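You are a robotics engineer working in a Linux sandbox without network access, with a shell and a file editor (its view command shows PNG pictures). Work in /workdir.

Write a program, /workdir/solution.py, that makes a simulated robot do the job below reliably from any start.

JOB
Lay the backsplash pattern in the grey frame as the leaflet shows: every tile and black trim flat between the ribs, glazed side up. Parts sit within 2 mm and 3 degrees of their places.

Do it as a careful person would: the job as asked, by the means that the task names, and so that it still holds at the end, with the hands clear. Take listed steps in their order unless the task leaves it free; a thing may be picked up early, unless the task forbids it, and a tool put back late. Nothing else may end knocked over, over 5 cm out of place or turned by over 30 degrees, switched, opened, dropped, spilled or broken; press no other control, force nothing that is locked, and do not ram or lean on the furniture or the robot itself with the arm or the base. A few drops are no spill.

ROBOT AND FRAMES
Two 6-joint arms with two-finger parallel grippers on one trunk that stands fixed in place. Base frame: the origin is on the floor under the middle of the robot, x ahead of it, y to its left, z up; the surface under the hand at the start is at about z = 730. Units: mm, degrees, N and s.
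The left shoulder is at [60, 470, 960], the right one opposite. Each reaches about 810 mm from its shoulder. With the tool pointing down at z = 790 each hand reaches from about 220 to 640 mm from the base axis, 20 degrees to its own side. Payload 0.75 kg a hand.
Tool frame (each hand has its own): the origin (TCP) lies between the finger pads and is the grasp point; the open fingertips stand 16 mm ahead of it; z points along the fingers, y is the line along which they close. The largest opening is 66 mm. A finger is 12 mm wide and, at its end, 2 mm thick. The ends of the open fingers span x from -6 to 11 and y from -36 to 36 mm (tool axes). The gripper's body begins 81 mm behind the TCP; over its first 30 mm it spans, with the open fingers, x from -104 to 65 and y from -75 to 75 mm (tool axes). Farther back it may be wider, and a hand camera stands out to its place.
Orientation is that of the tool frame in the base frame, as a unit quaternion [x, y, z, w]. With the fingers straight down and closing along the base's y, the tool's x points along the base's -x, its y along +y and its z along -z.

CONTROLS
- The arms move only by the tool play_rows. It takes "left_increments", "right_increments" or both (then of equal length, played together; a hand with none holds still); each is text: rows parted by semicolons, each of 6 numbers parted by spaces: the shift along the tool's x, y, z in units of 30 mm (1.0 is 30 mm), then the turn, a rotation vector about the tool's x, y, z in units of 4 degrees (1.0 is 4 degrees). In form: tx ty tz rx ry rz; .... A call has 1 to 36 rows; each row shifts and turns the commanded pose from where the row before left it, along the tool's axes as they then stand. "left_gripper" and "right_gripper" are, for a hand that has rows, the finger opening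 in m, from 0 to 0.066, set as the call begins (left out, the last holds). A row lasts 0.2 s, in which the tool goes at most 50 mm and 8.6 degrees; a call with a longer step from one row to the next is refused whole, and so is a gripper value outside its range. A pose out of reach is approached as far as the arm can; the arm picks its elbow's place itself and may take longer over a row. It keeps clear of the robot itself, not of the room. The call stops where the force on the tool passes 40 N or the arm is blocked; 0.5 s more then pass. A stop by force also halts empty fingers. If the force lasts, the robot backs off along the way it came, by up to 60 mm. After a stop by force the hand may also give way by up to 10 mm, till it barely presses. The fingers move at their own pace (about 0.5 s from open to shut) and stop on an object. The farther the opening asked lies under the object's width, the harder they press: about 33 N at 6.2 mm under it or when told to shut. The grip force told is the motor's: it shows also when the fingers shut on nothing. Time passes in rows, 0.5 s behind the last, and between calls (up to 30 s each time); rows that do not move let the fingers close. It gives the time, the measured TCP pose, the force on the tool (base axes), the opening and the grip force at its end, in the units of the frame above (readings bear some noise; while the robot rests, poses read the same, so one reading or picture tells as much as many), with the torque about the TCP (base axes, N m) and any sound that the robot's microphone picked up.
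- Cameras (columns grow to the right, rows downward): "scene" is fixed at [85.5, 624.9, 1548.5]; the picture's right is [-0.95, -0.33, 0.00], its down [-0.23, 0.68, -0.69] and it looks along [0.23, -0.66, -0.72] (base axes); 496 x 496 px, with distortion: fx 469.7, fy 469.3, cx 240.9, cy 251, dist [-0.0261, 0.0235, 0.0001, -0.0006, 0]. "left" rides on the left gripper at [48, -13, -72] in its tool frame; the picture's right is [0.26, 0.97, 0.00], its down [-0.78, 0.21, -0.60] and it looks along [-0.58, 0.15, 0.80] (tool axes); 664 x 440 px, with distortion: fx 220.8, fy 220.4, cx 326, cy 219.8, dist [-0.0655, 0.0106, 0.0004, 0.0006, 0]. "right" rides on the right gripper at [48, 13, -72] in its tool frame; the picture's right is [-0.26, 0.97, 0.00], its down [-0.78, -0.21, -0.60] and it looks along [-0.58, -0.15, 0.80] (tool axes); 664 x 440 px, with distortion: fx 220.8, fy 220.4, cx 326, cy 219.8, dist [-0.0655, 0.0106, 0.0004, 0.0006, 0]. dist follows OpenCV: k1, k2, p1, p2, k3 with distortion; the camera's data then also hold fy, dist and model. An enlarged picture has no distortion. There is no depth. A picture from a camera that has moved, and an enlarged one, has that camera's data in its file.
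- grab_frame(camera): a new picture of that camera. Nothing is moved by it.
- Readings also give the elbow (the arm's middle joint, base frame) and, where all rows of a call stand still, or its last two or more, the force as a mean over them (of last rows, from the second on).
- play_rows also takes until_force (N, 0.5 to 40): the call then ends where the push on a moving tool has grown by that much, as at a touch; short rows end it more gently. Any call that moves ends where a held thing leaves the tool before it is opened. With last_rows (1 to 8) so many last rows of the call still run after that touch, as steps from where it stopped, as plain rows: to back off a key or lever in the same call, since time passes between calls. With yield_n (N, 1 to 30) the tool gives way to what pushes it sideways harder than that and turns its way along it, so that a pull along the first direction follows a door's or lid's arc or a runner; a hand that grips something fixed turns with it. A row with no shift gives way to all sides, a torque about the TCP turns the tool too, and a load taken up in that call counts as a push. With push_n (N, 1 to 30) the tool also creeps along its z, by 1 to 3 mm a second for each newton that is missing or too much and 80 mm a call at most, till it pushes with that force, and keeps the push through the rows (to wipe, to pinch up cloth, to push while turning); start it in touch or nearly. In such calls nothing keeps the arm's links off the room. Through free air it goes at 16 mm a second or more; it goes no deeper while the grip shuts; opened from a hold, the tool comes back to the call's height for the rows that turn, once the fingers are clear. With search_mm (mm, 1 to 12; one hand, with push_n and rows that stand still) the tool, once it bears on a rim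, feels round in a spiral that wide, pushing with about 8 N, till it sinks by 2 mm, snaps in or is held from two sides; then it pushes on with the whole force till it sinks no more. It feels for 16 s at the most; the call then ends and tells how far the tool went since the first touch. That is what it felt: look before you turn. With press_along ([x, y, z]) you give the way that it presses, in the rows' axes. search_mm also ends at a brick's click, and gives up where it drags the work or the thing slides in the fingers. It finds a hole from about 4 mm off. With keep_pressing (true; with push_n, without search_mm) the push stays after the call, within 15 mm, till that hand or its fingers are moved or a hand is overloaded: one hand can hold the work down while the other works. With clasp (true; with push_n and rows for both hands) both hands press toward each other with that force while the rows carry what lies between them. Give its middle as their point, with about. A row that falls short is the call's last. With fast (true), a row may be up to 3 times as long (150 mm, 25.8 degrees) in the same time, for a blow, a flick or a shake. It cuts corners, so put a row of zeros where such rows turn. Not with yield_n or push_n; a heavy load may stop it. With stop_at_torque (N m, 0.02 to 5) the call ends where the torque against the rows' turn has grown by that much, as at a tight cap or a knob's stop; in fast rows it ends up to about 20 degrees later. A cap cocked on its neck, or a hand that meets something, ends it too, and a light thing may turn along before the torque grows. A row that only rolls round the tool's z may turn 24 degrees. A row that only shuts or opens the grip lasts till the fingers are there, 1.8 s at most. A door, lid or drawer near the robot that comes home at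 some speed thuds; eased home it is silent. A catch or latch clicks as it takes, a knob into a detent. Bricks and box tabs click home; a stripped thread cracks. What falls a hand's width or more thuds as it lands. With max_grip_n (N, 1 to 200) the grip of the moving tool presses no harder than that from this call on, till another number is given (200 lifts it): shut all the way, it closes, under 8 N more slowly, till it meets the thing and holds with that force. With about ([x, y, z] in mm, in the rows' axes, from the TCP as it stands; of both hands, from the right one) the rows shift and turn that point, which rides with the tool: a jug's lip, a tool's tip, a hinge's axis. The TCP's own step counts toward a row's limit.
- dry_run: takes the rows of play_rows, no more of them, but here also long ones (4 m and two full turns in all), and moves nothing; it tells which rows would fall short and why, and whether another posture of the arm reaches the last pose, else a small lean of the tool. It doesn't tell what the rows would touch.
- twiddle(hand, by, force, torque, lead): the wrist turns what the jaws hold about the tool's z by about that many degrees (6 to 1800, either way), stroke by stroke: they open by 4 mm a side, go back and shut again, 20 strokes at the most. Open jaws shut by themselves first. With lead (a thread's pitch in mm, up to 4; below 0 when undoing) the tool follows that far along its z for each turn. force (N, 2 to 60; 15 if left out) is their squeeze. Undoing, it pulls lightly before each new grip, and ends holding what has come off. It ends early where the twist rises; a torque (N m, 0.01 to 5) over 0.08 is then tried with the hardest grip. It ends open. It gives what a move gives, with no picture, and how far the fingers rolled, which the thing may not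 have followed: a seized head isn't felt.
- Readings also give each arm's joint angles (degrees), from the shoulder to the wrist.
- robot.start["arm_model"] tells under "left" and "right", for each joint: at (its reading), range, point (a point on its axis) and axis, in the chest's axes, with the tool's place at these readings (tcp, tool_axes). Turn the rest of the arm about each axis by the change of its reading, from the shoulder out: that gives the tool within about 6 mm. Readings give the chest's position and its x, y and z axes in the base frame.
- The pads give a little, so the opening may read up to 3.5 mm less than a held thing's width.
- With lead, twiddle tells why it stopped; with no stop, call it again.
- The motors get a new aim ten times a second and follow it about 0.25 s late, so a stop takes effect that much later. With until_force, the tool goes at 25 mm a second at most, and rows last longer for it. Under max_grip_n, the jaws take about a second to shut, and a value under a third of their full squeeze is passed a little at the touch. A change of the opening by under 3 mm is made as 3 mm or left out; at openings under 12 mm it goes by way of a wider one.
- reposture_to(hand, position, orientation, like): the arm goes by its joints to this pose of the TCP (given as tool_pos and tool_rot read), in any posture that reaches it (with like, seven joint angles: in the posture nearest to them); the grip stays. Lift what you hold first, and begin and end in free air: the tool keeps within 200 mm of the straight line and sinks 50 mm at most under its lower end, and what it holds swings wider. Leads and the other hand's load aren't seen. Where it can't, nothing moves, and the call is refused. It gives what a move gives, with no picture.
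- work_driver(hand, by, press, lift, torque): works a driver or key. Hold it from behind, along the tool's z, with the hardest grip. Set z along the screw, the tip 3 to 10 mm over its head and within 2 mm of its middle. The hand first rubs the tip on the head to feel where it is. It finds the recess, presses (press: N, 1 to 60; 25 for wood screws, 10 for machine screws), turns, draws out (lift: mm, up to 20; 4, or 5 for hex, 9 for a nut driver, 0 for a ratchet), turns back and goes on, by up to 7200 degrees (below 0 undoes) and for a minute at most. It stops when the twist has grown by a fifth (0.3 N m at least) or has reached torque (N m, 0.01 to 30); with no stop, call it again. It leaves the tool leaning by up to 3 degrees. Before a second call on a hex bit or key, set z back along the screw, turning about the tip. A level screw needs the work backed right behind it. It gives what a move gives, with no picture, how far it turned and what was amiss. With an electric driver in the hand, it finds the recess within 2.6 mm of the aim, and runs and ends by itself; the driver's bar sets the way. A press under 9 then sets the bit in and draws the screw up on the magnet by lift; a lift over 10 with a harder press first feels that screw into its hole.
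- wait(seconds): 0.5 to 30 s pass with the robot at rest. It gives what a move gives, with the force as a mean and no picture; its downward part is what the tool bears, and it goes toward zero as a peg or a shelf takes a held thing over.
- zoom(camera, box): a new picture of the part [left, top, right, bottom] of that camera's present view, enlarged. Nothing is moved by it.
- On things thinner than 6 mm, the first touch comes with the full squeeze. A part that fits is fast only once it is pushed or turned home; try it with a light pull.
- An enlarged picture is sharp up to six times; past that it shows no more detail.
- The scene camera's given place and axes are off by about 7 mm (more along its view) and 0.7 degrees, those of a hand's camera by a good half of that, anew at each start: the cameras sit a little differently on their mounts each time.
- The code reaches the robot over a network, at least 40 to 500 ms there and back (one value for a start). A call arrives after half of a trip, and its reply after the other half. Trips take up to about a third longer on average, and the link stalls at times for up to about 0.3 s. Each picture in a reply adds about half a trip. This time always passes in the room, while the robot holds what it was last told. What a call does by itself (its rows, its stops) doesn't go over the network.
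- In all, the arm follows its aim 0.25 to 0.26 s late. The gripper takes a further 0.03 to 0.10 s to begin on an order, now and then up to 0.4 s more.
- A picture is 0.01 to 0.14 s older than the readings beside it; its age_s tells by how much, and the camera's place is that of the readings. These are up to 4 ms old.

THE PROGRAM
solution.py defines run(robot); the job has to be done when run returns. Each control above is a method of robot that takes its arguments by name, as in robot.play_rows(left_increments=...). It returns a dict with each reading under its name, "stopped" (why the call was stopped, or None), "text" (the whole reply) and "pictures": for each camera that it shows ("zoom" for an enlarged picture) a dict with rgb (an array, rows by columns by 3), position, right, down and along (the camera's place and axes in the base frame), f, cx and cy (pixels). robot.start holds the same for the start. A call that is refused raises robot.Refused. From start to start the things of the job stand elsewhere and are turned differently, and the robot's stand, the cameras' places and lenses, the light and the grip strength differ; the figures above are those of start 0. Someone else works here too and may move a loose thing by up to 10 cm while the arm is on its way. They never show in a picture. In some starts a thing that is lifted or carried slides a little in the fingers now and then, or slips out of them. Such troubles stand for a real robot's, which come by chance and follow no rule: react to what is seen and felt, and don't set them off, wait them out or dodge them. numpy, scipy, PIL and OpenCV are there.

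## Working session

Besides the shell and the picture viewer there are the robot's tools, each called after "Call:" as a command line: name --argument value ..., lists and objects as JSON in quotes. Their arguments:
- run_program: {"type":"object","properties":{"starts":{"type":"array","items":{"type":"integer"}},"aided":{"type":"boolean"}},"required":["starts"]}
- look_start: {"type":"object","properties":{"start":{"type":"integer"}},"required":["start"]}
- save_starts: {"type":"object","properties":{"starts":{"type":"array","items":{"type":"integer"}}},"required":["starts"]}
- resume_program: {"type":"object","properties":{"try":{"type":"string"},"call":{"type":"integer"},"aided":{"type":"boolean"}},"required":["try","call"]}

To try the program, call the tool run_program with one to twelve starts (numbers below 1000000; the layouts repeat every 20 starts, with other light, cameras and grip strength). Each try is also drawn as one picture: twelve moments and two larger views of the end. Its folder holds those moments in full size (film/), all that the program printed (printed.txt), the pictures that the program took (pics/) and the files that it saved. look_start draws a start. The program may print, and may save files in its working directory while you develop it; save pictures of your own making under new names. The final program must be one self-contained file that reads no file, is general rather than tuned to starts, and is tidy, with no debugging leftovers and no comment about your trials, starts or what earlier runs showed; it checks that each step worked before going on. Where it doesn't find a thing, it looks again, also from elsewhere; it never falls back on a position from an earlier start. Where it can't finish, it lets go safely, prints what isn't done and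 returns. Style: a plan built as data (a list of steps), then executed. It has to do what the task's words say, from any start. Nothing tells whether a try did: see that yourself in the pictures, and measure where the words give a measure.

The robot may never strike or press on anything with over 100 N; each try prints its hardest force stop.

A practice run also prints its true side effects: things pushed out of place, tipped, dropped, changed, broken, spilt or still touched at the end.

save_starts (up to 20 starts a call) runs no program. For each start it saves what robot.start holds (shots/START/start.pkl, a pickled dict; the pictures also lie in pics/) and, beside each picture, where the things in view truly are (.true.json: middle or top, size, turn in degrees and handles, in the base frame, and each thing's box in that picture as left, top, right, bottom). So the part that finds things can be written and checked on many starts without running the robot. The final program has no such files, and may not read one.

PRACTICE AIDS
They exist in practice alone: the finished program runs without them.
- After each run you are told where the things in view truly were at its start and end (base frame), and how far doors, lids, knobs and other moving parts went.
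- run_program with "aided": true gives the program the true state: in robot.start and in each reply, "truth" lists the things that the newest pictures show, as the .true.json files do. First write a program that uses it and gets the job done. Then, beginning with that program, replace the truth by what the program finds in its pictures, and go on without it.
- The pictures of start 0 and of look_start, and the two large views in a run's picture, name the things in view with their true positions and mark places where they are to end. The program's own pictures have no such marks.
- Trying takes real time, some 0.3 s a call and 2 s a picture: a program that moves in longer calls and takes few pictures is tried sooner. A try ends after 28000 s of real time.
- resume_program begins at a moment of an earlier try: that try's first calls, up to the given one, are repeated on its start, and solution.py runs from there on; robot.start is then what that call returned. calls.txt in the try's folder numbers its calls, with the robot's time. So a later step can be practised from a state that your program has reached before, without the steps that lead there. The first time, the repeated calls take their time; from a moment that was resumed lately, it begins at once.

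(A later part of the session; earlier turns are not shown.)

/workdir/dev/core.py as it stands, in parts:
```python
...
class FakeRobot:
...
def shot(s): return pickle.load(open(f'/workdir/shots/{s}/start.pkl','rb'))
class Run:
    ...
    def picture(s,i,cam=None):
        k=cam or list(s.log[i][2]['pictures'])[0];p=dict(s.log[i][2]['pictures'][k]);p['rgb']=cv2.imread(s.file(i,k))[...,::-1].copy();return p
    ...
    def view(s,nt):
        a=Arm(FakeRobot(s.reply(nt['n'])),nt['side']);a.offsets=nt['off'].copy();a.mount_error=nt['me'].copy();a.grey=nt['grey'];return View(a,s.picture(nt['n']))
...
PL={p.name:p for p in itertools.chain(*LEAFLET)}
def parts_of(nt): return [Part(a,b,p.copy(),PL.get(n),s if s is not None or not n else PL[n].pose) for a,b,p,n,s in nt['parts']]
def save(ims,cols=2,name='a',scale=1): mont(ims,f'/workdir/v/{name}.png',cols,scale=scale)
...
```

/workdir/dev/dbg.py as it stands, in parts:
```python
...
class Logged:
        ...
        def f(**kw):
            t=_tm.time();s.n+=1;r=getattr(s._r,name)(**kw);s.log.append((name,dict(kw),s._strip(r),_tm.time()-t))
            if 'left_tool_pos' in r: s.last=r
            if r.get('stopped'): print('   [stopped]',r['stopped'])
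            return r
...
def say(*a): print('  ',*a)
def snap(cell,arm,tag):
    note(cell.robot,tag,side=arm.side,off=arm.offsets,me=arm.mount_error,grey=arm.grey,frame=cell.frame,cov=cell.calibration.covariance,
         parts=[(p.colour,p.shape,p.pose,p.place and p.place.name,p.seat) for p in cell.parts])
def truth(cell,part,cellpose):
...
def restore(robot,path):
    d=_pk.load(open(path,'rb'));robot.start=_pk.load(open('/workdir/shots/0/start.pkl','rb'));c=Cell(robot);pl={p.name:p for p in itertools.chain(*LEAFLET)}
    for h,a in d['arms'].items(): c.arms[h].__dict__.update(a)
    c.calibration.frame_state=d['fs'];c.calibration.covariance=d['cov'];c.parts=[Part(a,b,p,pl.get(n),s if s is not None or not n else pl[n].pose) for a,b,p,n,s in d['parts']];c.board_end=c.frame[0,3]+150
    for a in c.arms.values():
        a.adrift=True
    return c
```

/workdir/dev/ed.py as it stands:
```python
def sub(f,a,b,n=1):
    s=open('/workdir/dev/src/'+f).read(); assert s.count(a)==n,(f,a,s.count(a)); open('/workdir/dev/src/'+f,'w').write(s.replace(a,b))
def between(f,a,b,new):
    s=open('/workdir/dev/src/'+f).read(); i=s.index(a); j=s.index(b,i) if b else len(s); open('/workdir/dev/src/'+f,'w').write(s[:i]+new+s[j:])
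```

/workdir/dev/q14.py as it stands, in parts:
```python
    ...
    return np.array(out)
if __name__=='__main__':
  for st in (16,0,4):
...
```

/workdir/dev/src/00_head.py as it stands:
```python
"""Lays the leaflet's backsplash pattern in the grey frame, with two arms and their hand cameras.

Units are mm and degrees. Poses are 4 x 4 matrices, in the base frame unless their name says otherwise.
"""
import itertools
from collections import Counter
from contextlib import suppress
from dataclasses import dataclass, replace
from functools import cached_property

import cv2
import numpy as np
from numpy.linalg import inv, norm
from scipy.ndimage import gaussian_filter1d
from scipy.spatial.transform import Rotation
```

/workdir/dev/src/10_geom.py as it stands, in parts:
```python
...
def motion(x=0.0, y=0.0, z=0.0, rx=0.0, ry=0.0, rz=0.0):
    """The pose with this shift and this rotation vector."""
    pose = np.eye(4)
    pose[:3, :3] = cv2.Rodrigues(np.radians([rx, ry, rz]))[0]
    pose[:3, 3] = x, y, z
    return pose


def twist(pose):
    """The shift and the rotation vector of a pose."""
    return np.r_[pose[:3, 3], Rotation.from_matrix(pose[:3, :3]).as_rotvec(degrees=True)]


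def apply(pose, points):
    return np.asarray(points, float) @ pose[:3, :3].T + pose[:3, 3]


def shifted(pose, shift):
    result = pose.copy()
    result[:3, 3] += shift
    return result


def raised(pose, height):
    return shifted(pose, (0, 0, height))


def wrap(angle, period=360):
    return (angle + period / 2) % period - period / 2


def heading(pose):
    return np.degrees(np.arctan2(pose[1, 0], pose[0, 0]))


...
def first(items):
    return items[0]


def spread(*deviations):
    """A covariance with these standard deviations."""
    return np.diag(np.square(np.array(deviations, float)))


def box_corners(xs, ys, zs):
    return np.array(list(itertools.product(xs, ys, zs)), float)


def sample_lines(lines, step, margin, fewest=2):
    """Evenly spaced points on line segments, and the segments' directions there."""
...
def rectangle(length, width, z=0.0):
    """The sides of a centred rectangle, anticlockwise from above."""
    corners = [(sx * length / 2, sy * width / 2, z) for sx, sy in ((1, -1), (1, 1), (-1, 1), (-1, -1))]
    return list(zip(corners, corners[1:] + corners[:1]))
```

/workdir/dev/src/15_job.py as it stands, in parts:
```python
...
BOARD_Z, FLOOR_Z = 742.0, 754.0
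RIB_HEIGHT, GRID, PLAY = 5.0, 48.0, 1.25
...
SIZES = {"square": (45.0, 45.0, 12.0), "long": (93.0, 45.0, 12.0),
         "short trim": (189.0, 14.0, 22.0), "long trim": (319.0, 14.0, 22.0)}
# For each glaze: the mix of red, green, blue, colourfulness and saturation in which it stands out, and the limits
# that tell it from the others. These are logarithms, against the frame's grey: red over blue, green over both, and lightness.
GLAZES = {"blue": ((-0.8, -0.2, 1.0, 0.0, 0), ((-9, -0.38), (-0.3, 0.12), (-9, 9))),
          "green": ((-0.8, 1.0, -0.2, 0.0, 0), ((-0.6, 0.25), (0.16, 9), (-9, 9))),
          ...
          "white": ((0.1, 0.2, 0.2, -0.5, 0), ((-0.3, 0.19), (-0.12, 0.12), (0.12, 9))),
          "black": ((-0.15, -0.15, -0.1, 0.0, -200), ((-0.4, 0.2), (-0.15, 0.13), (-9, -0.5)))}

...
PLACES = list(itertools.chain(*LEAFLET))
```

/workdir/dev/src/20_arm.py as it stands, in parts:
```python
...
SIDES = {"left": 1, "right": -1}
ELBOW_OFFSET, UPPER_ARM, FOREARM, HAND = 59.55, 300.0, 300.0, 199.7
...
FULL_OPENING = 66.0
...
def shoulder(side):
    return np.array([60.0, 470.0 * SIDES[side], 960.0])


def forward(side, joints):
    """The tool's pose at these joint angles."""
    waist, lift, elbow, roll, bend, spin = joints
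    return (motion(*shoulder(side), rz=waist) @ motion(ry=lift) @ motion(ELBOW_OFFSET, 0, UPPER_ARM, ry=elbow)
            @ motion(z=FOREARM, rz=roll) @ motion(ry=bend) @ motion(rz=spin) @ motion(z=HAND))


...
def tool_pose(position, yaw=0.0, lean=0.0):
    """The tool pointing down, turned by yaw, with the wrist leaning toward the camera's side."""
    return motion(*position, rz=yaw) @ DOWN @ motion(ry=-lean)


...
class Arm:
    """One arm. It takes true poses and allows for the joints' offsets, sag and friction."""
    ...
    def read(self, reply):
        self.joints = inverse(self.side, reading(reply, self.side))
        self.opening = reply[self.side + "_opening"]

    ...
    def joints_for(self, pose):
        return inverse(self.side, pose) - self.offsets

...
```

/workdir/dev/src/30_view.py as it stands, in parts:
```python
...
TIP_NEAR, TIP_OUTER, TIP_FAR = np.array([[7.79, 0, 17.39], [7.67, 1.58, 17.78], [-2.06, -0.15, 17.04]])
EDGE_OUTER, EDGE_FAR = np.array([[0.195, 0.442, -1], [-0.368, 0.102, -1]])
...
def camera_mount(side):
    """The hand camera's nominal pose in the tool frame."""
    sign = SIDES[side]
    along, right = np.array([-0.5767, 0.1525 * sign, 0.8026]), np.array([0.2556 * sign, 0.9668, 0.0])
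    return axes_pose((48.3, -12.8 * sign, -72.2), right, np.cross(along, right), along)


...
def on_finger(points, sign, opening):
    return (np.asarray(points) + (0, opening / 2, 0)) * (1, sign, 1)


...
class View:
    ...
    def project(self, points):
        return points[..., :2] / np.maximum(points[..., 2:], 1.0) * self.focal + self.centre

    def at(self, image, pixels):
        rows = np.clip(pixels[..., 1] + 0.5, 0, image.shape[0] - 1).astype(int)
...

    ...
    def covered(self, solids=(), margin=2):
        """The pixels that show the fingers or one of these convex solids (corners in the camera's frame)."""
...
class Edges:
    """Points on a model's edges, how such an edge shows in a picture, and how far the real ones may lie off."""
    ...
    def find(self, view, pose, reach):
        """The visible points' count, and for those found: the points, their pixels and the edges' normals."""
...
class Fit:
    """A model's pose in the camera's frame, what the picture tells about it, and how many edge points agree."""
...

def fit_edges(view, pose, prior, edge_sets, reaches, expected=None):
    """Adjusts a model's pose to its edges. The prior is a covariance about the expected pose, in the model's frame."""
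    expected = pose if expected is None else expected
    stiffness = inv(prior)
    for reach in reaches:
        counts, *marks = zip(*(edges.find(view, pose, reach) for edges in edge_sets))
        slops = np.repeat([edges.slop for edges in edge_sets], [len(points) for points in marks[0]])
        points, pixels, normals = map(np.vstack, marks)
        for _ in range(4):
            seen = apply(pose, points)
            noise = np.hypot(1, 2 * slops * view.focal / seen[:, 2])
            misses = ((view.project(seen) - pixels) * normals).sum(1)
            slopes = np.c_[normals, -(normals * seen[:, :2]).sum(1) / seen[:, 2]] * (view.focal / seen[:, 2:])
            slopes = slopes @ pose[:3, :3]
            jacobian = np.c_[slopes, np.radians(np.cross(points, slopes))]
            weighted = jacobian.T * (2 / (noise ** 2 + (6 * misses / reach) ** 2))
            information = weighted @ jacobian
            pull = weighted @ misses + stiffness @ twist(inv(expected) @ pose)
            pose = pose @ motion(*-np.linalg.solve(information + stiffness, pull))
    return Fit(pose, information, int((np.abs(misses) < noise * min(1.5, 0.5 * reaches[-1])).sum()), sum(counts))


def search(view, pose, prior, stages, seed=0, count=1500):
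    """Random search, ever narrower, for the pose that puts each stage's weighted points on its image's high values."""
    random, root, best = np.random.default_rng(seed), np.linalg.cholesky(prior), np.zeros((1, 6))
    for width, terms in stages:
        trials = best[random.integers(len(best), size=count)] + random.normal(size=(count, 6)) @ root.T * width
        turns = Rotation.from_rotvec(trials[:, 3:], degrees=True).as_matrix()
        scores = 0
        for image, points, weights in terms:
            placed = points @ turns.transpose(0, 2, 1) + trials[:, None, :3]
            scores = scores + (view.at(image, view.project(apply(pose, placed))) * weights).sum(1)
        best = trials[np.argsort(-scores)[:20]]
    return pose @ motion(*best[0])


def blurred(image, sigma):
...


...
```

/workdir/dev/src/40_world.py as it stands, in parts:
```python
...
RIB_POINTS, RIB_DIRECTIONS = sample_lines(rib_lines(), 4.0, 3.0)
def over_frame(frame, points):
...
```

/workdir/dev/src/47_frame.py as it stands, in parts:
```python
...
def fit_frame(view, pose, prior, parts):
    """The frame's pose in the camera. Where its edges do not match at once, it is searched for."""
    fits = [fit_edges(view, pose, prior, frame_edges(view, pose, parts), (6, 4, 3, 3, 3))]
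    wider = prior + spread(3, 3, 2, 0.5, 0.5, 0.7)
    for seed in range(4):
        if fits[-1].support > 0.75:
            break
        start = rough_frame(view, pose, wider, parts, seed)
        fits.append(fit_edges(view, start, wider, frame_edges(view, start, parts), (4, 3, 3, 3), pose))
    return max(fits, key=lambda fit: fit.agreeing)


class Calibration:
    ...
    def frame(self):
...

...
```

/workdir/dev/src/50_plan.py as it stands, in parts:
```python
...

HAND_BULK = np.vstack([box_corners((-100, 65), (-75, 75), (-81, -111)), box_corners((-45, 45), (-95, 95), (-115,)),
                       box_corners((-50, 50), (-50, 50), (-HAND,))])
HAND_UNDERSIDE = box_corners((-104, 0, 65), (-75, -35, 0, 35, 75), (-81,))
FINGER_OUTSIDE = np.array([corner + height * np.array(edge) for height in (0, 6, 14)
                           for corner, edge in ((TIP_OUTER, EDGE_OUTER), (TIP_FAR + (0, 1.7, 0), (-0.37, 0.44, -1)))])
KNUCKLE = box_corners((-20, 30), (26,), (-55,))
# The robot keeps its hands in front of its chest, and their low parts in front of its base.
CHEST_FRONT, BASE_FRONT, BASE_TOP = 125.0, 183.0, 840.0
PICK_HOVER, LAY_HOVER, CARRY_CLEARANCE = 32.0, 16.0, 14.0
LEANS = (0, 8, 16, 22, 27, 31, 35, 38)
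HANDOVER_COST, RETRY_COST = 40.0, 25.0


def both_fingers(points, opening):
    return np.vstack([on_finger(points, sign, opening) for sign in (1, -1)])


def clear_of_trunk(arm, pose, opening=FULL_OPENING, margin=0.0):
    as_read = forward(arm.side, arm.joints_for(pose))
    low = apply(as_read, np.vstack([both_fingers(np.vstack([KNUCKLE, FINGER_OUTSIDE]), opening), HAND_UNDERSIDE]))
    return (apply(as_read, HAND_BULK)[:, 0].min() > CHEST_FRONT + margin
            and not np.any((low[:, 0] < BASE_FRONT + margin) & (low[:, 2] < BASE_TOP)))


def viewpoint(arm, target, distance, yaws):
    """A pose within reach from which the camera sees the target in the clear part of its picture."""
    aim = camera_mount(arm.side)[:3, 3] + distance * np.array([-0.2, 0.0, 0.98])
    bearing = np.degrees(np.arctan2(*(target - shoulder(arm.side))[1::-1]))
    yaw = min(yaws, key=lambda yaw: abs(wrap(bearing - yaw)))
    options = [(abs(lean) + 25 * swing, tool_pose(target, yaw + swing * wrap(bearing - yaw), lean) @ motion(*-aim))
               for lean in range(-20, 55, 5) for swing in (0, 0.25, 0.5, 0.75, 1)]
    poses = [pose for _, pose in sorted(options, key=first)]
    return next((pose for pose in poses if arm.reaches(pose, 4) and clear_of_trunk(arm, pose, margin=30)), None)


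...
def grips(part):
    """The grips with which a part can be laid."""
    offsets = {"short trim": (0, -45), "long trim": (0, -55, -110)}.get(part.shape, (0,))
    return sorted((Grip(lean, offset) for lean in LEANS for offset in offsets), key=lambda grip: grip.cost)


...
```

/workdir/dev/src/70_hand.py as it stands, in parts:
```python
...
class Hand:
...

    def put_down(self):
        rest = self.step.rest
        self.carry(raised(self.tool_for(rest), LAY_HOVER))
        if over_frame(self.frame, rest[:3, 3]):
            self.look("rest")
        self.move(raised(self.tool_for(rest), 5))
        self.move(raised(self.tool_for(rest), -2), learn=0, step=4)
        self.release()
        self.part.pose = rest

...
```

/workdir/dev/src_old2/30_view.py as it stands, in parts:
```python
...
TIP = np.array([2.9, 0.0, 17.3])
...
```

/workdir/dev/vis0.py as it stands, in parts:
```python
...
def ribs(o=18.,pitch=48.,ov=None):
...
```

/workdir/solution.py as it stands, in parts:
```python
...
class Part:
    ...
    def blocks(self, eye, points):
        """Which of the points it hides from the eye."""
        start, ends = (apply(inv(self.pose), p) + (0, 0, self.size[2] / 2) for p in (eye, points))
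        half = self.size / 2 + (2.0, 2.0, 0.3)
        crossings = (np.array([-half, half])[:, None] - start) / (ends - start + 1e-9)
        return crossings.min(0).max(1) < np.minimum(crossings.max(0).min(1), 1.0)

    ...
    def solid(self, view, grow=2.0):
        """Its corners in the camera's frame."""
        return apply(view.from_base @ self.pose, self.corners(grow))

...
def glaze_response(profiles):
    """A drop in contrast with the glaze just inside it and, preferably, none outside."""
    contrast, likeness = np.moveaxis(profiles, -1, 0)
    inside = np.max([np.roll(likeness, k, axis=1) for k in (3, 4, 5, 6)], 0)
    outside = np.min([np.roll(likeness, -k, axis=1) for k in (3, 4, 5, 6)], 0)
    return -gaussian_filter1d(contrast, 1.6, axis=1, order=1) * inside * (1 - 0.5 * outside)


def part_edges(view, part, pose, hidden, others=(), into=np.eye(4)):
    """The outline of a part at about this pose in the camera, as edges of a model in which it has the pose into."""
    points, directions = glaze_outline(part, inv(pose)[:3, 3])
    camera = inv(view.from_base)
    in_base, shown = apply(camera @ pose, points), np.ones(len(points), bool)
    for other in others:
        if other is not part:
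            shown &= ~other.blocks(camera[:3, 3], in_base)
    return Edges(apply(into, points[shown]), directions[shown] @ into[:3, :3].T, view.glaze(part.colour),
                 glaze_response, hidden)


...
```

View /workdir/v/a.png

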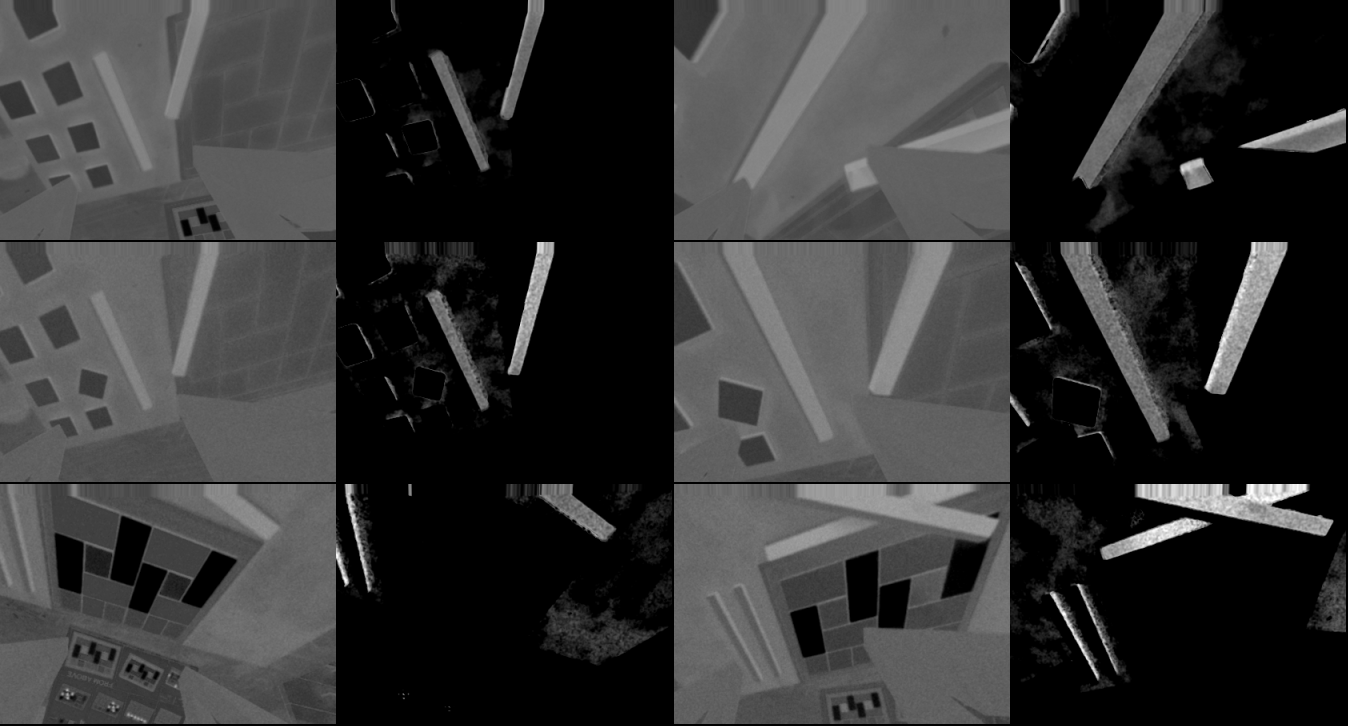

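```bash
cd /workdir/dev; rm -rf src_old3; cp -r src src_old3; rm -f fit5.pkl; python3 - <<'E'
from ed import *
sub('15_job.py','''# For each glaze: the mix of red, green, blue, colourfulness and saturation in which it stands out, and the limits
# that tell it from the others. These are logarithms, against the frame's grey: red over blue, green over both, and lightness.
''','''# For each glaze, and the bare clay under it: the mix of red, green, blue, colourfulness and saturation in which it
# stands out, and the limits that tell it from the others. These are logarithms, against the frame's grey: red over
# blue, green over both, and lightness.
''')
sub('15_job.py','''(-0.15, 0.13), (-9, -0.5)))}''','''(-0.15, 0.13), (-9, -0.5))),
          "clay": ((2.0, -2.8, 0.7, 0.0, 0), ((0.46, 9), (-0.4, 0.008), (-1.2, 9)))}''')
between('30_view.py','def fit_edges(','def search(','''def fit_edges(view, pose, prior, edge_sets, reaches, expected=None, swell=0.01):
    """Adjusts a model's pose to its edges. The prior is a covariance about the expected pose, in the model's frame.
    All edges together may seem to lie farther in or out than they do, by about swell pixels."""
    expected = pose if expected is None else expected
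    stiffness, bias = block_diag(inv(prior), swell ** -2), 0.0
    for reach in reaches:
        counts, *marks = zip(*(edges.find(view, pose, reach) for edges in edge_sets))
        slops = np.repeat([edges.slop for edges in edge_sets], [len(points) for points in marks[0]])
        points, pixels, normals = map(np.vstack, marks)
        for _ in range(4):
            seen = apply(pose, points)
            noise = np.hypot(1, 2 * slops * view.focal / seen[:, 2])
            misses = ((view.project(seen) - pixels) * normals).sum(1) + bias
            slopes = np.c_[normals, -(normals * seen[:, :2]).sum(1) / seen[:, 2]] * (view.focal / seen[:, 2:])
            slopes = slopes @ pose[:3, :3]
            jacobian = np.c_[slopes, np.radians(np.cross(points, slopes)), np.ones(len(points))]
            weighted = jacobian.T * (2 / (noise ** 2 + (6 * misses / reach) ** 2))
            information = weighted @ jacobian
            pull = weighted @ misses + stiffness @ np.r_[twist(inv(expected) @ pose), bias]
            change = -np.linalg.solve(information + stiffness, pull)
            pose, bias = pose @ motion(*change[:6]), bias + change[6]
    shared = np.outer(information[:6, 6], information[6, :6]) / (information + stiffness)[6, 6]
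    agreeing = int((np.abs(misses) < noise * min(1.5, 0.5 * reaches[-1])).sum())
    return Fit(pose, information[:6, :6] - shared, agreeing, sum(counts))


''')
sub('00_head.py','from scipy.ndimage','from scipy.linalg import block_diag\nfrom scipy.ndimage')
sub('47_frame.py','if fits[-1].support > 0.75:','if fits[-1].support > 0.75 or fits[0].visible < 60:')
E
cat > src/45_parts.py <<'E'


@dataclass(eq=False)
class Part:
    """A tile or trim. Its pose has the origin in the middle of the upper face and x along the long side. A trim that
    has fallen over has its glaze toward y (fallen is 1) or away from it (-1). A stray part has left the spot where
    it lay at first. A laid part has a place, and a seat: its pose in the frame."""
    colour: str
    shape: str
    pose: np.ndarray
    fallen: int = 0
    stray: bool = False
    place: Place = None
    seat: np.ndarray = None

    @property
    def kind(self):
        return self.colour, self.shape

    @property
    def face(self):
        return "clay" if self.fallen else self.colour

    @property
    def size(self):
        length, width, height = SIZES[self.shape]
        return np.array((length, height, width) if self.fallen else (length, width, height))

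    @property
    def is_trim(self):
        return "trim" in self.shape

    @property
    def turns(self):
        """The turns after which it has the same outline."""
        return (0, 90, 180, 270) if self.shape == "square" else (0, 180)

    @property
    def view_yaws(self):
        """The hand's yaws for a picture of all of it: a trim lies across the picture."""
        return [wrap(heading(self.pose) + turn) for turn in (90, -90)] if self.is_trim else [0]

    def contains(self, points, grow=0.0):
        inside = apply(inv(self.pose), points) + (0, 0, self.size[2] / 2)
        return np.all(np.abs(inside) < self.size / 2 + grow, axis=-1)

    def spans(self, points, grow=0.0):
        """Which of the points lie above or below it."""
        return np.all(np.abs(apply(inv(self.pose), points)[..., :2]) < self.size[:2] / 2 + grow, axis=-1)

    def blocks(self, eye, points):
        """Which of the points it hides from the eye."""
        start, ends = (apply(inv(self.pose), p) + (0, 0, self.size[2] / 2) for p in (eye, points))
        half = self.size / 2 + (2.0, 2.0, 0.3)
        crossings = (np.array([-half, half])[:, None] - start) / (ends - start + 1e-9)
        return crossings.min(0).max(1) < np.minimum(crossings.max(0).min(1), 1.0)

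    def corners(self, grow=0.0):
        length, width = self.size[:2] / 2 + grow
        return box_corners((-length, length), (-width, width), (0, -self.size[2]))

    def grid(self, grow=0.0, z=0.0):
        """Points all over its upper face, or a level parallel to it."""
        return box_corners(*(np.linspace(-half, half, int(half / 4) + 2) for half in self.size[:2] / 2 + grow), (z,))

    def solid(self, view, grow=2.0):
        """Its corners in the camera's frame."""
        return apply(view.from_base @ self.pose, self.corners(grow))

    def nearest_turn(self, pose):
        """That turn of the pose which is nearest to its own."""
        return min((pose @ motion(rz=turn) for turn in self.turns), key=lambda pose: abs(heading(inv(pose) @ self.pose)))

    def offsets_from(self, pose):
        """How far its upper corners lie from where they would at that pose: along, across and in height."""
        corners = self.corners()[::2]
        return apply(inv(self.nearest_turn(pose)) @ self.pose, corners) - corners


GLAZE_DEPTH, GLAZE_RADIUS, GLAZE_INSET = 2.7, 1.5, 0.1


def outline(part, eye):
    """Points on the outline of the rounded glaze, or of a fallen trim's clay, as seen from this point, and the
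    outline's directions."""
    points, directions = sample_lines(rectangle(*part.size[:2]), 3.0 if part.is_trim else 2.0, 2.5, 14)
    outward, up = np.cross(directions, (0, 0, 1)), np.array([0.0, 0.0, 1.0])
    facing = (((eye - points) * outward).sum(1) > 0)[:, None]
    if part.fallen:
        glazed = outward[:, 1:2] * part.fallen > 0.5
        return points - np.where(glazed, GLAZE_DEPTH * outward, facing * part.size[2] * up), directions
    centres = points - GLAZE_RADIUS * (outward + up)
    across = np.cross(directions, eye - centres)
    across /= norm(across, axis=1)[:, None]
    return np.where(facing, points - GLAZE_DEPTH * up - GLAZE_INSET * outward,
                    centres + GLAZE_RADIUS * across), directions


def glaze_response(profiles):
    """A drop in contrast with the glaze just inside it and, preferably, none outside."""
    contrast, likeness = np.moveaxis(profiles, -1, 0)
    inside = np.max([np.roll(likeness, k, axis=1) for k in (3, 4, 5, 6)], 0)
    outside = np.min([np.roll(likeness, -k, axis=1) for k in (3, 4, 5, 6)], 0)
    return -gaussian_filter1d(contrast, 1.6, axis=1, order=1) * inside * (1 - 0.5 * outside)


def part_edges(view, part, pose, hidden, others=(), into=np.eye(4)):
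    """The outline of a part at about this pose in the camera, as edges of a model in which it has the pose into."""
    points, directions = outline(part, inv(pose)[:3, 3])
    camera = inv(view.from_base)
    in_base, shown = apply(camera @ pose, points), np.ones(len(points), bool)
    for other in others:
        if other is not part:
            shown &= ~other.blocks(camera[:3, 3], in_base)
    return Edges(apply(into, points[shown]), directions[shown] @ into[:3, :3].T, view.glaze(part.face),
                 glaze_response, hidden)


def fit_part(view, part, pose, prior, others):
    """The part's pose in the camera, from a guess with this covariance. Against others of its colour it has no edge."""
    hidden = view.covered([other.solid(view, 0.0) for other in others if other.face == part.face], margin=1)
    hidden, eye = hidden | view.covered(), inv(pose)[:3, 3]
    points, directions = (values[::2] for values in outline(part, eye))
    outward = np.cross(directions, eye - points) * 2.5 / view.focal
    glaze = (view.glaze(part.face)[..., 1] - 0.5) * ~hidden
    rim = np.vstack([points - outward, points + outward]), np.repeat([1.0, -0.8], len(points))
    stages = [(width, [(blurred(glaze, blur), *rim)]) for width, blur in ((1, 5), (0.5, 3), (0.25, 2), (0.1, 1.5))]
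    fits = []
    for start, first_reaches in ((pose, (5, 4)), (search(view, pose, prior, stages, count=400), (10, 6))):
        for reaches in (first_reaches, (4, 3, 2)):
            edges = part_edges(view, part, start, hidden, others)
            fit = fit_edges(view, start, prior, [edges], reaches, pose, swell=0.7 if part.is_trim else 0.01)
            start = fit.pose
        fits.append(fit)
    return max(fits, key=lambda fit: fit.agreeing)


def likeness_along(view, part, pose, colour, y):
    """How like this colour the picture is along a line at the level of the part's upper face."""
    line = np.linspace((-0.45 * part.size[0], y, 0), (0.45 * part.size[0], y, 0), 30)
    return view.at(view.glaze(colour)[..., 1], view.project(apply(pose, line))).mean()


def locate(view, part, doubt, others, from_base):
    """Corrects a part's pose by a picture, and finds out on which side a fallen trim has its glaze. Returns the
    fit, or None if the part is not there."""
    options = []
    for side in (1, -1) if part.fallen else (0,):
        fit = fit_part(view, replace(part, fallen=side), from_base @ part.pose, doubt, others)
        glaze = likeness_along(view, part, fit.pose, part.colour, side * (part.size[1] - GLAZE_DEPTH) / 2)
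        options.append((fit.support + 2 * glaze, fit, side))
    _, fit, side = max(options, key=first)
    say("locate", part.shape, [(round(a, 2), f.agreeing, f.visible, s) for a, f, s in options], twist(inv(from_base @ part.pose) @ fit.pose))  # DEV
    if fit.support < 0.6 or fit.agreeing < 25:
        return None
    part.pose, part.fallen = inv(from_base) @ fit.pose, side
    return fit


def bed(part, frame, others):
    """Puts a guessed part level on what lies under it. Returns the doubt about that pose."""
    spots = apply(part.pose, part.grid(-2))
    on_frame = frame[2, 3] + RIB_HEIGHT * (np.arange(len(spots)) % 2)
    levels = np.where(over_frame(frame, spots), on_frame, BOARD_Z)
    for other in others:
        levels = np.where(other.spans(spots, 1.5), np.maximum(levels, other.pose[2, 3]), levels)
    span = np.ptp(levels)
    part.pose = motion(*part.pose[:2, 3], levels.max() - span / 3 + part.size[2], rz=heading(part.pose))
    pitch, roll = 0.15 + 0.6 * np.degrees(span / part.size[:2])
    return spread(5, 5, 0.5 + span / 3, 0.1 if part.is_trim else roll, pitch, 4)


def guesses(view, blank, frame, known):
    """Parts like the blank that could explain patches of its colour in this picture which no known part does."""
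    camera, (length, width, _) = inv(view.from_base), blank.size
    fringe = cv2.dilate(view.covered().astype(np.uint8), np.ones((5, 5), np.uint8)) > 0
    explained = view.covered([part.solid(view, 2.0) for part in known if blank.face in (part.face, "clay")])
    patches = ((view.glaze(blank.face)[..., 1] > 0.5) & ~explained).astype(np.uint8)
    patches = cv2.morphologyEx(patches, cv2.MORPH_OPEN, np.ones((3, 3), np.uint8))
    for contour in cv2.findContours(patches, cv2.RETR_LIST, cv2.CHAIN_APPROX_NONE)[0]:
        pixels = contour[:, 0].astype(float)
        rays = np.c_[(pixels - view.centre) / view.focal, np.ones(len(pixels))] @ camera[:3, :3].T
        if len(pixels) < 30 or view.at(fringe, pixels).any() or rays[:, 2].max() > -0.4:
            continue
        part = replace(blank, pose=motion(z=FLOOR_Z))
        for _ in range(2):
            rim = (camera[:2, 3] + rays[:, :2] * (part.pose[2, 3] - camera[2, 3]) / rays[:, 2:]).astype(np.float32)
            middle, sides, yaw = cv2.minAreaRect(rim)
            part.pose = motion(*middle, part.pose[2, 3], rz=yaw + 90 * (sides[0] < sides[1]))
            bed(part, frame, known)
        share = cv2.contourArea(rim) / (length * width)
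        if not 0.2 < share < (2.0 if blank.fallen else 1.4) or max(sides) > 1.15 * np.hypot(length, width):
            continue
        if share < 0.8 or max(sides) < 0.92 * length:
            scores = np.where(patches, 1.0, np.where(explained, 0.0, -1.0))
            stages = [(narrow, [(blurred(scores, 1 + 2 * narrow), part.grid(-2), 1.0)]) for narrow in (1, 0.4, 0.15)]
            doubt = spread(length / 4, width / 4, 0.1, 0.1, 0.1, 2 if part.is_trim else 40)
            part.pose = camera @ search(view, view.from_base @ part.pose, doubt, stages)
        yield part


def is_new(view, part, fit, known):
    """Whether the fit shows a part that is not known yet, and not just the glaze of a trim that lies on its side."""
    beyond = -np.sign(inv(fit.pose)[1, 3]) * (part.size[1] / 2 + 6)
    return (fit.support > 0.78 and fit.agreeing > 0.35 * len(outline(part, np.ones(3))[0])
            and not any(other.spans(apply(part.pose, part.grid()), 3).mean() > 0.75
                        for other in known if other.colour == part.colour)
            and not (part.face == "black" and likeness_along(view, part, fit.pose, "clay", beyond) > 0.5))
E
python3 - <<'E'
import sys;sys.path.insert(0,'/workdir/dev')
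from ed import *
between('50_plan.py','HAND_BULK =','def viewpoint(','''HAND_BULK = np.vstack([box_corners((-100, 65), (-75, 75), (-81, -111)), box_corners((-45, 45), (-95, 95), (-115,)),
                       box_corners((-50, 50), (-50, 50), (-HAND,))])
HAND_UNDERSIDE = np.vstack([box_corners(np.linspace(-104, 65, 8), (-75, -55, -30, 0, 30, 55, 75), (-81,)),
                            box_corners(np.linspace(-104, 65, 8), (-75, 75), (-98,)),
                            box_corners((-45, -15, 15, 45), (-95, 95), (-115,))])
FINGER_OUTSIDE = np.array([corner + height * np.array(edge) for height in (0, 6, 14)
                           for corner, edge in ((TIP_OUTER, EDGE_OUTER), (TIP_FAR + (0, 1.7, 0), (-0.37, 0.44, -1)))])
KNUCKLE = box_corners((-20, 30), (26,), (-55,))
# The robot keeps its hands in front of its chest, and their low parts in front of its base.
CHEST_FRONT, BASE_FRONT, BASE_TOP = 125.0, 183.0, 840.0
PICK_HOVER, LAY_HOVER, CARRY_CLEARANCE = 32.0, 16.0, 14.0
# A shove starts with the middle of the fingertips this far from the part, and touches it after the run-up.
SHOVE_START, RUN_UP = 12.0, 7.0
LEANS = (0, 8, 16, 22, 27, 31, 35, 38)
HANDOVER_COST, RETRY_COST = 40.0, 25.0


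def both_fingers(points, opening):
    return np.vstack([on_finger(points, sign, opening) for sign in (1, -1)])


def clear_of_trunk(arm, pose, opening=FULL_OPENING, margin=0.0):
    as_read = forward(arm.side, arm.joints_for(pose))
    low = apply(as_read, np.vstack([both_fingers(np.vstack([KNUCKLE, FINGER_OUTSIDE]), opening), HAND_UNDERSIDE[:56]]))
    return (apply(as_read, HAND_BULK)[:, 0].min() > CHEST_FRONT + margin
            and not np.any((low[:, 0] < BASE_FRONT + margin) & (low[:, 2] < BASE_TOP)))


''')
between('50_plan.py','def viewpoint(',None,'''def viewpoint(arm, target, distance, yaws, slant):
    """A pose within reach from which the camera sees the target in the clear part of its picture, with the hand at
    about one of these yaws and leaning by about the slant."""
    aim = camera_mount(arm.side)[:3, 3] + distance * np.array([-0.2, 0.0, 0.98])
    bearing = np.degrees(np.arctan2(*(target - shoulder(arm.side))[1::-1]))
    yaw = min(yaws, key=lambda yaw: abs(wrap(bearing - yaw)))
    options = [(abs(lean - slant) + 25 * swing, tool_pose(target, yaw + swing * wrap(bearing - yaw), lean) @ motion(*-aim))
               for lean in range(-20, 55, 5) for swing in (0, 0.25, 0.5, 0.75, 1)]
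    poses = [pose for _, pose in sorted(options, key=first)]
    return next((pose for pose in poses if arm.reaches(pose, 4) and clear_of_trunk(arm, pose, margin=30)
                 and apply(pose, [TIP, *HAND_UNDERSIDE])[:, 2].min() > FLOOR_Z + 45), None)


@dataclass(frozen=True)
class Grip:
    """Where the fingers come down at a part: the tool's lean along the part and its roll across it, how far off the
    middle and how deep the fingertips are, and their opening."""
    lean: float
    roll: float
    offset: float
    depth: float
    opening: float
    cost: float

    @cached_property
    def tool(self):
        """The tool's pose in the part's."""
        pose = motion(rx=self.roll) @ tool_pose((0, 0, 0), lean=self.lean)
        (x, y, _), lowest = apply(pose, TIP), apply(pose, [TIP_NEAR, TIP_FAR])[:, 2].min()
        return shifted(pose, (self.offset - x, -y, -lowest - self.depth))


def pinches(part, leans, rolls, offsets, depths, rooms):
    """Grips across the part's width, which come down wider than it by the room."""
    return [Grip(lean, roll, offset, depth, part.size[1] + room,
                 lean + 2 * abs(roll) + 0.25 * abs(offset) + 400 / depth ** 2 + 5 * (14 - room))
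            for lean, roll, offset, depth, room in itertools.product(leans, rolls, offsets, depths, rooms)]


def laying_grips(part):
    """Shallow grips, which keep the fingers above the ribs and the laid tiles."""
    return pinches(part, LEANS, (0,), (0, -30) if part.is_trim else (0,), (6.5 if part.is_trim else 5.0,), (14,))


def fetching_grips(part):
    """Grips for merely moving a part, also one that lies close to the robot or to other parts."""
    offsets = (0, 12, -12) if part.shape == "square" else (0, 25, -25)
    depths = (6.0,) if part.fallen else (11.0, 6.5) if part.is_trim else (8.0, 5.0, 3.5)
    rolls = (10, -10, 15, -15, 20, -20, 26, -26) if part.is_trim else ()
    return (pinches(part, LEANS, (0,), offsets, depths, (14, 8))
            + pinches(part, (0, 16, 27), rolls, (0,), depths[-1:], (8,)))


def shoving_grips(part, half_length, sign):
    """The fingertips behind a part that is to go along its x (sign 1) or against it; for a tile they are spread."""
    depths, opening = ((part.size[2] / 2 + 1,), 0.0) if part.is_trim else ((7.0, 3.5), 20.0)
    return [Grip(sign * lean, roll, -sign * (half_length + SHOVE_START), depth, opening,
                 abs(lean - 20) / 2 + abs(roll) + 400 / depth ** 2)
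            for lean in (-10, 0, 10, 20, 30) for roll in ((0, 12, -12, 24, -24) if part.is_trim else (0,))
            for depth in depths]


@dataclass
class Entry:
    """How a part enters its place: tipped, one corner first, and then drawn toward that corner of the ribs."""
    seat: np.ndarray
    toward: np.ndarray
    roll: float
    pitch: float
    slack: np.ndarray

    @property
    def direction(self):
        """Toward which corner of the frame the part is drawn."""
        return tuple(np.round(self.seat[:2, :2] @ self.toward))

    def corner(self, part):
        return part.size * (*self.toward / 2, -1)

    def pose(self, part, gap):
        """The part's pose in the frame with its low corner this far from home: along, across and above."""
        corner = self.corner(part)
        return (self.seat @ motion(*corner + np.multiply(gap, (*-self.toward, 1)), -self.toward[1] * self.roll,
                                   self.toward[0] * self.pitch) @ motion(*-corner))


def tipped(upright, side, roll):
    """The pose of a fallen trim that is rolled this far toward standing at the upright pose."""
    _, width, height = SIZES["long trim"]
    return upright @ motion(0, side * width / 2, -height, rx=side * roll) @ motion(0, side * height / 2, width)


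@dataclass
class Step:
    """What one arm does with a part, which is turned so against its grip: lay it by an entry, put it down at a pose,
    stand it up at a pose, or shove it by a distance."""
    cost: float
    arm: Arm
    part: Part
    grip: Grip
    turn: float
    action: str = None
    target: object = None


def cheapest(steps, count=None):
    return sorted((step for step in steps if step.cost < np.inf), key=lambda step: step.cost)[:count]


class Planner:
    """Chooses arms and grips that are within reach and clear of everything, for the parts as they lie."""

    def __init__(self, arms, frame, parts, failures):
        self.arms, self.frame, self.parts, self.failures = list(arms.values()), frame, parts, failures

    def others(self, part):
        return [other for other in self.parts if other is not part]

    def headroom(self, points):
        """How far the lowest of these points is above the board and the ribs."""
        return (points[:, 2] - np.where(over_frame(self.frame, points), self.frame[2, 3] + RIB_HEIGHT, BOARD_Z)).min()

    def strain(self, arm, part, pose, grip, laying=False):
        """How awkward the grip is with the part at this pose; infinite if it is out of reach or not clear."""
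        tool = pose @ grip.tool
        if not (arm.reaches(tool, 1) and arm.reaches(raised(tool, PICK_HOVER), 0.5)
                and clear_of_trunk(arm, tool, grip.opening)):
            return np.inf
        body = apply(tool, HAND_UNDERSIDE)
        fingers = apply(tool, np.vstack([both_fingers(FINGER_OUTSIDE, width)
                                         for width in (min(part.size[1], grip.opening), grip.opening)]))
        if self.headroom(body) < 8 or self.headroom(fingers) < (-4 if laying else 1) or any(
                other.contains(body, 6).any() or not laying and other.contains(fingers, 1.0).any()
                for other in self.others(part)):
            return np.inf
        _, lift, elbow, _, _, spin = arm.joints_for(tool)
        return abs(spin) / 15 + max(0.0, 55 - elbow) + 2 * max(0.0, lift - 64)

    def takes(self, arm, part, pose, grips, turns=None):
        """The ways in which the arm can come down at the part if it lies at this pose, the cheapest first."""
        return cheapest(Step(grip.cost + RETRY_COST * self.failures[arm.side, grip]
                             + self.strain(arm, part, pose @ motion(rz=turn), grip), arm, part, grip, turn)
                        for grip in grips for turn in turns or part.turns)

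    def entries(self, part, place):
        """The ways into a place, with their costs. A trim is laid sticking out over the rib at one end."""
        length, width, height = SIZES[place.shape]
        laid = [other for other in self.parts if other.place]
        for turn, end, side in itertools.product(part.turns, (1, -1), (1, -1)):
            seat, toward = place.pose @ motion(rz=turn), np.array([end, side])

            def taken(xs, ys):
                spots = apply(self.frame @ seat, box_corners(xs, ys, (6 - height,)))
                return any(other.contains(spots).any() for other in laid)

            low_side, high_side = (taken((-length / 4, length / 4), (sign * (width / 2 + 8),)) for sign in (side, -side))
            high_end = taken((-end * (length / 2 + 8),), (0,))
            if not part.is_trim:
                slack = np.array([1.5 if high_end else 3.5, 3.0 - high_side])
                for roll in (10, 13, 17, 21)[high_side:]:
                    yield (1.5 * (roll - 10) + 15 * high_end + 60 * low_side,
                           Entry(seat, toward, roll, np.degrees(3.8 / length), slack))
            elif seat[:2, 1] @ seat[:2, 3] * side < 0 and not high_end:
                for roll, out in itertools.product((12, 15, 18, 22), (18, 0.2 * length, 0.35 * length)):
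                    yield (2 * (roll - 12) + 0.1 * out + 6 * (end < 0),
                           Entry(seat, toward, roll, np.degrees(RIB_HEIGHT / (length - out)), np.array([out, 4.0])))

    def ways_in(self, arm, part, place):
        """For each grip with which this arm can lay the part: the cost of the best entry, the grip and that entry."""
        entries = sorted(((cost + RETRY_COST * self.failures[arm.side, entry.direction], entry)
                          for cost, entry in self.entries(part, place)), key=first)
        ways = []
        for grip in laying_grips(part):
            best = (np.inf, grip, None)
            for cost, entry in entries:
                if cost < best[0]:
                    cost += self.strain(arm, part, self.frame @ entry.pose(part, (*entry.slack, 0)), grip, laying=True)
                    best = min(best, (cost, grip, entry), key=first)
            ways.append(best)
        return sorted((way for way in ways if way[0] < np.inf), key=lambda way: way[0] + way[1].cost)

    def lays(self, arm, part, pose, ways):
        """The steps that take the part from this pose into its place."""
        return cheapest(replace(step, cost=step.cost + cost + norm((pose - self.frame)[:2, 3]) / 100,
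                                action="lay", target=entry)
                        for cost, grip, entry in ways for step in self.takes(arm, part, pose, [grip]))

    def is_free(self, part, pose):
        """Whether the part could lie on the board at this pose."""
        spots = apply(pose, part.grid(8, -part.size[2] / 2))
        return not over_frame(self.frame, spots).any() and not any(other.spans(spots).any() for other in self.others(part))

    def rests(self, part, arms):
        """Poses in which the part stands firm and level and shows well: on the ribs and the laid tiles."""
        others, upright = self.others(part), replace(part, fallen=0)
        support = np.vstack([apply(self.frame, RIB_POINTS), *(apply(other.pose, other.grid(-3)) for other in others)])
        obstacles = [other for other in others if not other.place or other.colour == part.colour]
        size, surroundings = upright.size, upright.grid(12)
        yaws, step = ((0, 90), 24) if part.is_trim else (range(0, 90 if part.shape == "square" else 180, 15), 12)
        spots = [self.frame @ motion(x, y, rz=yaw)
                 for x in range(-72, 73, step) for y in range(-120, 121, step) for yaw in yaws]
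        for spot in sorted(spots, key=lambda spot: max(norm(spot[:2, 3] - shoulder(arm.side)[:2]) for arm in arms)):
            below = apply(inv(spot), support)
            margins = (np.abs(below[:, :2]) - size[:2] / 2).max(1)
            height = below[margins < 12, 2].max(initial=0.0)
            firm = below[(margins < -1) & (below[:, 2] > height - 2), :2].astype(np.float32)
            if (len(firm) > 2 and cv2.pointPolygonTest(cv2.convexHull(firm), (0.0, 0.0), True) > min(8, size[1] / 5)
                    and not any(other.spans(apply(spot, surroundings)).any() for other in obstacles)):
                yield raised(spot, height + size[2])

    def handovers(self, fetches, taker, ways):
        """Steps that fetch a part and put it down, farther out on the board or on the frame, for the taker to lay."""
        giver, part, best = fetches[0].arm, fetches[0].part, []
        level = motion(*part.pose[:2, 3], BOARD_Z + part.size[2], rz=heading(part.pose))
        on_board = [shifted(level, (shift, 0, 0)) for shift in (40, 30, 20, 60, 90)]
        rests = itertools.chain((pose for pose in on_board if self.is_free(part, pose)), self.rests(part, (giver, taker)))
        for count, rest in enumerate(rests):
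            if count > (60 if best else 300):
                break
            for lay, fetch in itertools.product(self.lays(taker, part, rest, ways)[:1], fetches):
                cost = HANDOVER_COST + fetch.cost + lay.cost
                if fetch.part is part and not (best and best[0].cost < cost):
                    best = cheapest(best + [
                        replace(fetch, cost=cost + put.cost, action="put_down", target=rest @ motion(rz=put.turn))
                        for put in self.takes(giver, part, rest, [replace(fetch.grip, roll=0, cost=0)])], 1)
        return best

    def stand_ups(self, part):
        """Steps that take a fallen trim to the laid tiles and roll it upright there."""
        best = []
        for arm in self.arms:
            fetches = self.takes(arm, part, part.pose, fetching_grips(part))
            fetches = list({(step.turn, step.grip.lean): step for step in fetches[::-1]}.values())
            for rest, turn, fetch, roll in itertools.product(self.rests(part, [arm]), (0, 180), fetches, STAND_UP_ROLLS):
                cost, upright = fetch.cost + 6 * (STAND_UP_ROLLS[0] - roll), rest @ motion(rz=turn)
                if not (best and best[0].cost < cost + 10):
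                    pose = tipped(upright, -part.fallen if fetch.turn else part.fallen, roll)
                    cost += self.strain(arm, part, pose, replace(fetch.grip, roll=0), laying=True)
                    best = cheapest(best + [replace(fetch, cost=cost, action="stand_up", target=(upright, roll))], 1)
        return best

    def shoves(self, part, way, distance):
        """Steps that shove the part this far, at this angle to its length."""
        steps = []
        for arm, sign in itertools.product(self.arms, (1, -1)):
            turn = (way + 90 - 90 * sign) % 360
            grips = shoving_grips(part, part.size[way // 90 % 2] / 2, sign)
            goal = part.pose @ motion(rz=turn) @ motion(sign * (RUN_UP + distance))
            steps += [replace(step, cost=step.cost + self.strain(arm, part, goal, step.grip, laying=True),
                              action="shove", target=sign * distance)
                      for step in self.takes(arm, part, part.pose, grips, [turn])]
        return cheapest(steps)

    def shoves_home(self, part, place):
        """Steps for a part that is nearly in its place: a shove from the side on which it rides on a rib. Once
        its other side is down between the ribs, it is pushed until it stops."""
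        offsets = part.offsets_from(self.frame @ place.pose)
        if part.fallen or np.any(np.abs(offsets) > ((150, 4, 12) if part.is_trim else (9, 9, 9))):
            return []
        options = []
        for way in (0, 180) if part.is_trim else (0, 90, 180, 270):
            ahead = motion(rz=way)[:3, 0]
            leading = part.corners()[::2] @ ahead > 0
            distance = -(offsets @ ahead).mean()
            options.append((distance + offsets[~leading, 2].mean() - offsets[leading, 2].mean(), way,
                            distance + (PLAY + 3 if offsets[leading, 2].min() < 3 else 1)))
        return self.shoves(part, *max(options)[1:])

    def shoves_clear(self, part):
        """Steps that shove a part, which no grip fits, away from what hems it in."""
        for distance, way in itertools.product((15, 30, 50), (0, 90, 180, 270)):
            goal = part.pose @ motion(*distance * motion(rz=way)[:3, 0])
            if (not any(other.contains(apply(goal, part.grid(-2, -4))).any() for other in self.others(part))
                    and self.headroom(apply(goal, part.grid(-2, -part.size[2]))) > -RIB_HEIGHT - 3
                    and any(self.takes(arm, part, goal, fetching_grips(part)[:12]) for arm in self.arms)):
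                steps = self.shoves(part, way, distance + 2)
                if steps:
                    return steps
        return []

    def steps(self, parts, place):
        """Steps that bring one of these parts nearer to this place, the cheapest first."""
        upright = [part for part in parts if not part.fallen]
        if not upright:
            return cheapest(step for part in parts for step in self.stand_ups(part))
        ways = {arm: self.ways_in(arm, upright[0], place) for arm in self.arms}
        steps = [step for arm in self.arms for part in upright for step in self.lays(arm, part, part.pose, ways[arm])]
        for giver in self.arms:
            takers = [arm for arm in self.arms if ways[arm] and all(
                HANDOVER_COST + ways[arm][0][0] + ways[arm][0][1].cost + 10 < step.cost for step in steps)]
            fetches = takers and cheapest((step for part in upright
                                           for step in self.takes(giver, part, part.pose, fetching_grips(part))), 30)
            for taker in takers if fetches else ():
                steps += self.handovers(fetches, taker, ways[taker][:3])
        return cheapest(steps)

    def next_step(self, place):
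        """The best step toward filling a place, or None. A stray part comes first, as it may be in the way."""
        loose = [part for part in self.parts if part.kind == place.kind and not part.place]
        loose = [part for part in loose if not any(other.contains(apply(part.pose, part.grid(-4, 6))).any()
                                                   for other in self.others(part))] or loose
        strays = [part for part in loose if part.stray]
        choices = [*((self.shoves_home, part, place) for part in strays if self.failures["shove"] < 3),
                   (self.steps, strays, place), *((self.shoves_clear, part) for part in strays),
                   (self.steps, loose, place), *((self.shoves_clear, part) for part in loose)]
        return next((step for options, *arguments in choices for step in options(*arguments)), None)
''')
sub('50_plan.py','HANDOVER_COST, RETRY_COST = 40.0, 25.0','STAND_UP_ROLLS = (60, 56, 52)\nHANDOVER_COST, RETRY_COST = 40.0, 25.0')
E
cat > t10.py <<'E'
from core import *
def world(fx,fy,fyaw=0):
    F=motion(fx,fy,754,rz=fyaw);P=[]
    def add(c,s,x,y,yaw=0): P.append(Part(c,s,motion(fx+x,fy+y,742+SIZES[s][2],rz=yaw)))
    for c,x,y in(('white',-168,239),('white',-50,239),('green',68,239),('green',-168,322),('white',-50,322),('green',68,322),('green',-50,405),('white',68,405)): add(c,'long',x,y)
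    for c,x,y in(('blue',-170,-325),('blue',-90,-325),('yellow',-10,-325),('blue',70,-325),('blue',-170,-405),('yellow',-90,-405),('white',-10,-405),('white',70,-405)): add(c,'square',x,y)
    for y in(-207,-253): add('black','short trim',-5,y)
    for x in(-156,-201): add('black','long trim',x,0,90)
    return F,P
def play(arms,F,P,place):
    out=''
    for k in range(5):
        s=Planner(arms,F,P,Counter()).next_step(place)
        if not s:
            out+=' NONE';p=[p for p in P if not p.place and p.kind==place.kind][0];break
        g=s.grip;p=s.part;p.stray=True;out+=f' | {s.action} {s.arm.side[0]} {g.lean}/{g.roll}/{g.offset:.0f}/{g.depth} c{s.cost:.0f} e{s.arm.joints_for(p.pose@motion(rz=s.turn)@g.tool)[2]:.0f}'
        if s.action=='lay':
            e=s.target;out+=f' roll {e.roll} out {e.slack[0]:.0f} q {s.arm.joints_for(F@e.pose(p,(*e.slack,0))@g.tool).round()[[1,2,5]]}'
            if not p.is_trim: break
            p.pose=F@replace(e,roll=0).pose(p,(e.slack[0],0,0))
        elif s.action=='put_down': p.pose=s.target;out+=f' at {twist(inv(F)@p.pose)[[0,1,2,5]].round()}'
        elif s.action=='stand_up': p.pose=s.target[0];p.fallen=0;out+=f' at {twist(inv(F)@p.pose)[[0,1,2,5]].round()} r{s.target[1]}'
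        else:
            out+=f' by {s.target:.0f}';p.pose=p.pose@motion(rz=s.turn)@motion(s.target)
            if norm((p.pose-F@place.pose)[:2,3])<8: break
    p.pose=F@place.pose;p.place=place;p.seat=place.pose;p.fallen=0
    return out
if __name__=='__main__':
  arms={h:Arm(FakeRobot(shot(0)),h) for h in SIDES}
  for fx,fy,*fa in eval(sys.argv[1]):
    F,P=world(fx,fy,*fa);print('==',fx,fy);T=time.time()
    for place in PLACES:
        t=time.time();out=play(arms,F,P,place)
        if len(sys.argv)>2 or 'trim' in place.name or 'NONE' in out: print(f'{place.name[-18:]:10s} {time.time()-t:4.1f}s',out)
        elif ' at ' in out: print('h',end='')
    print('total',round(time.time()-T))
E
python3 - <<'E'
s=open('/workdir/dev/core.py').read()
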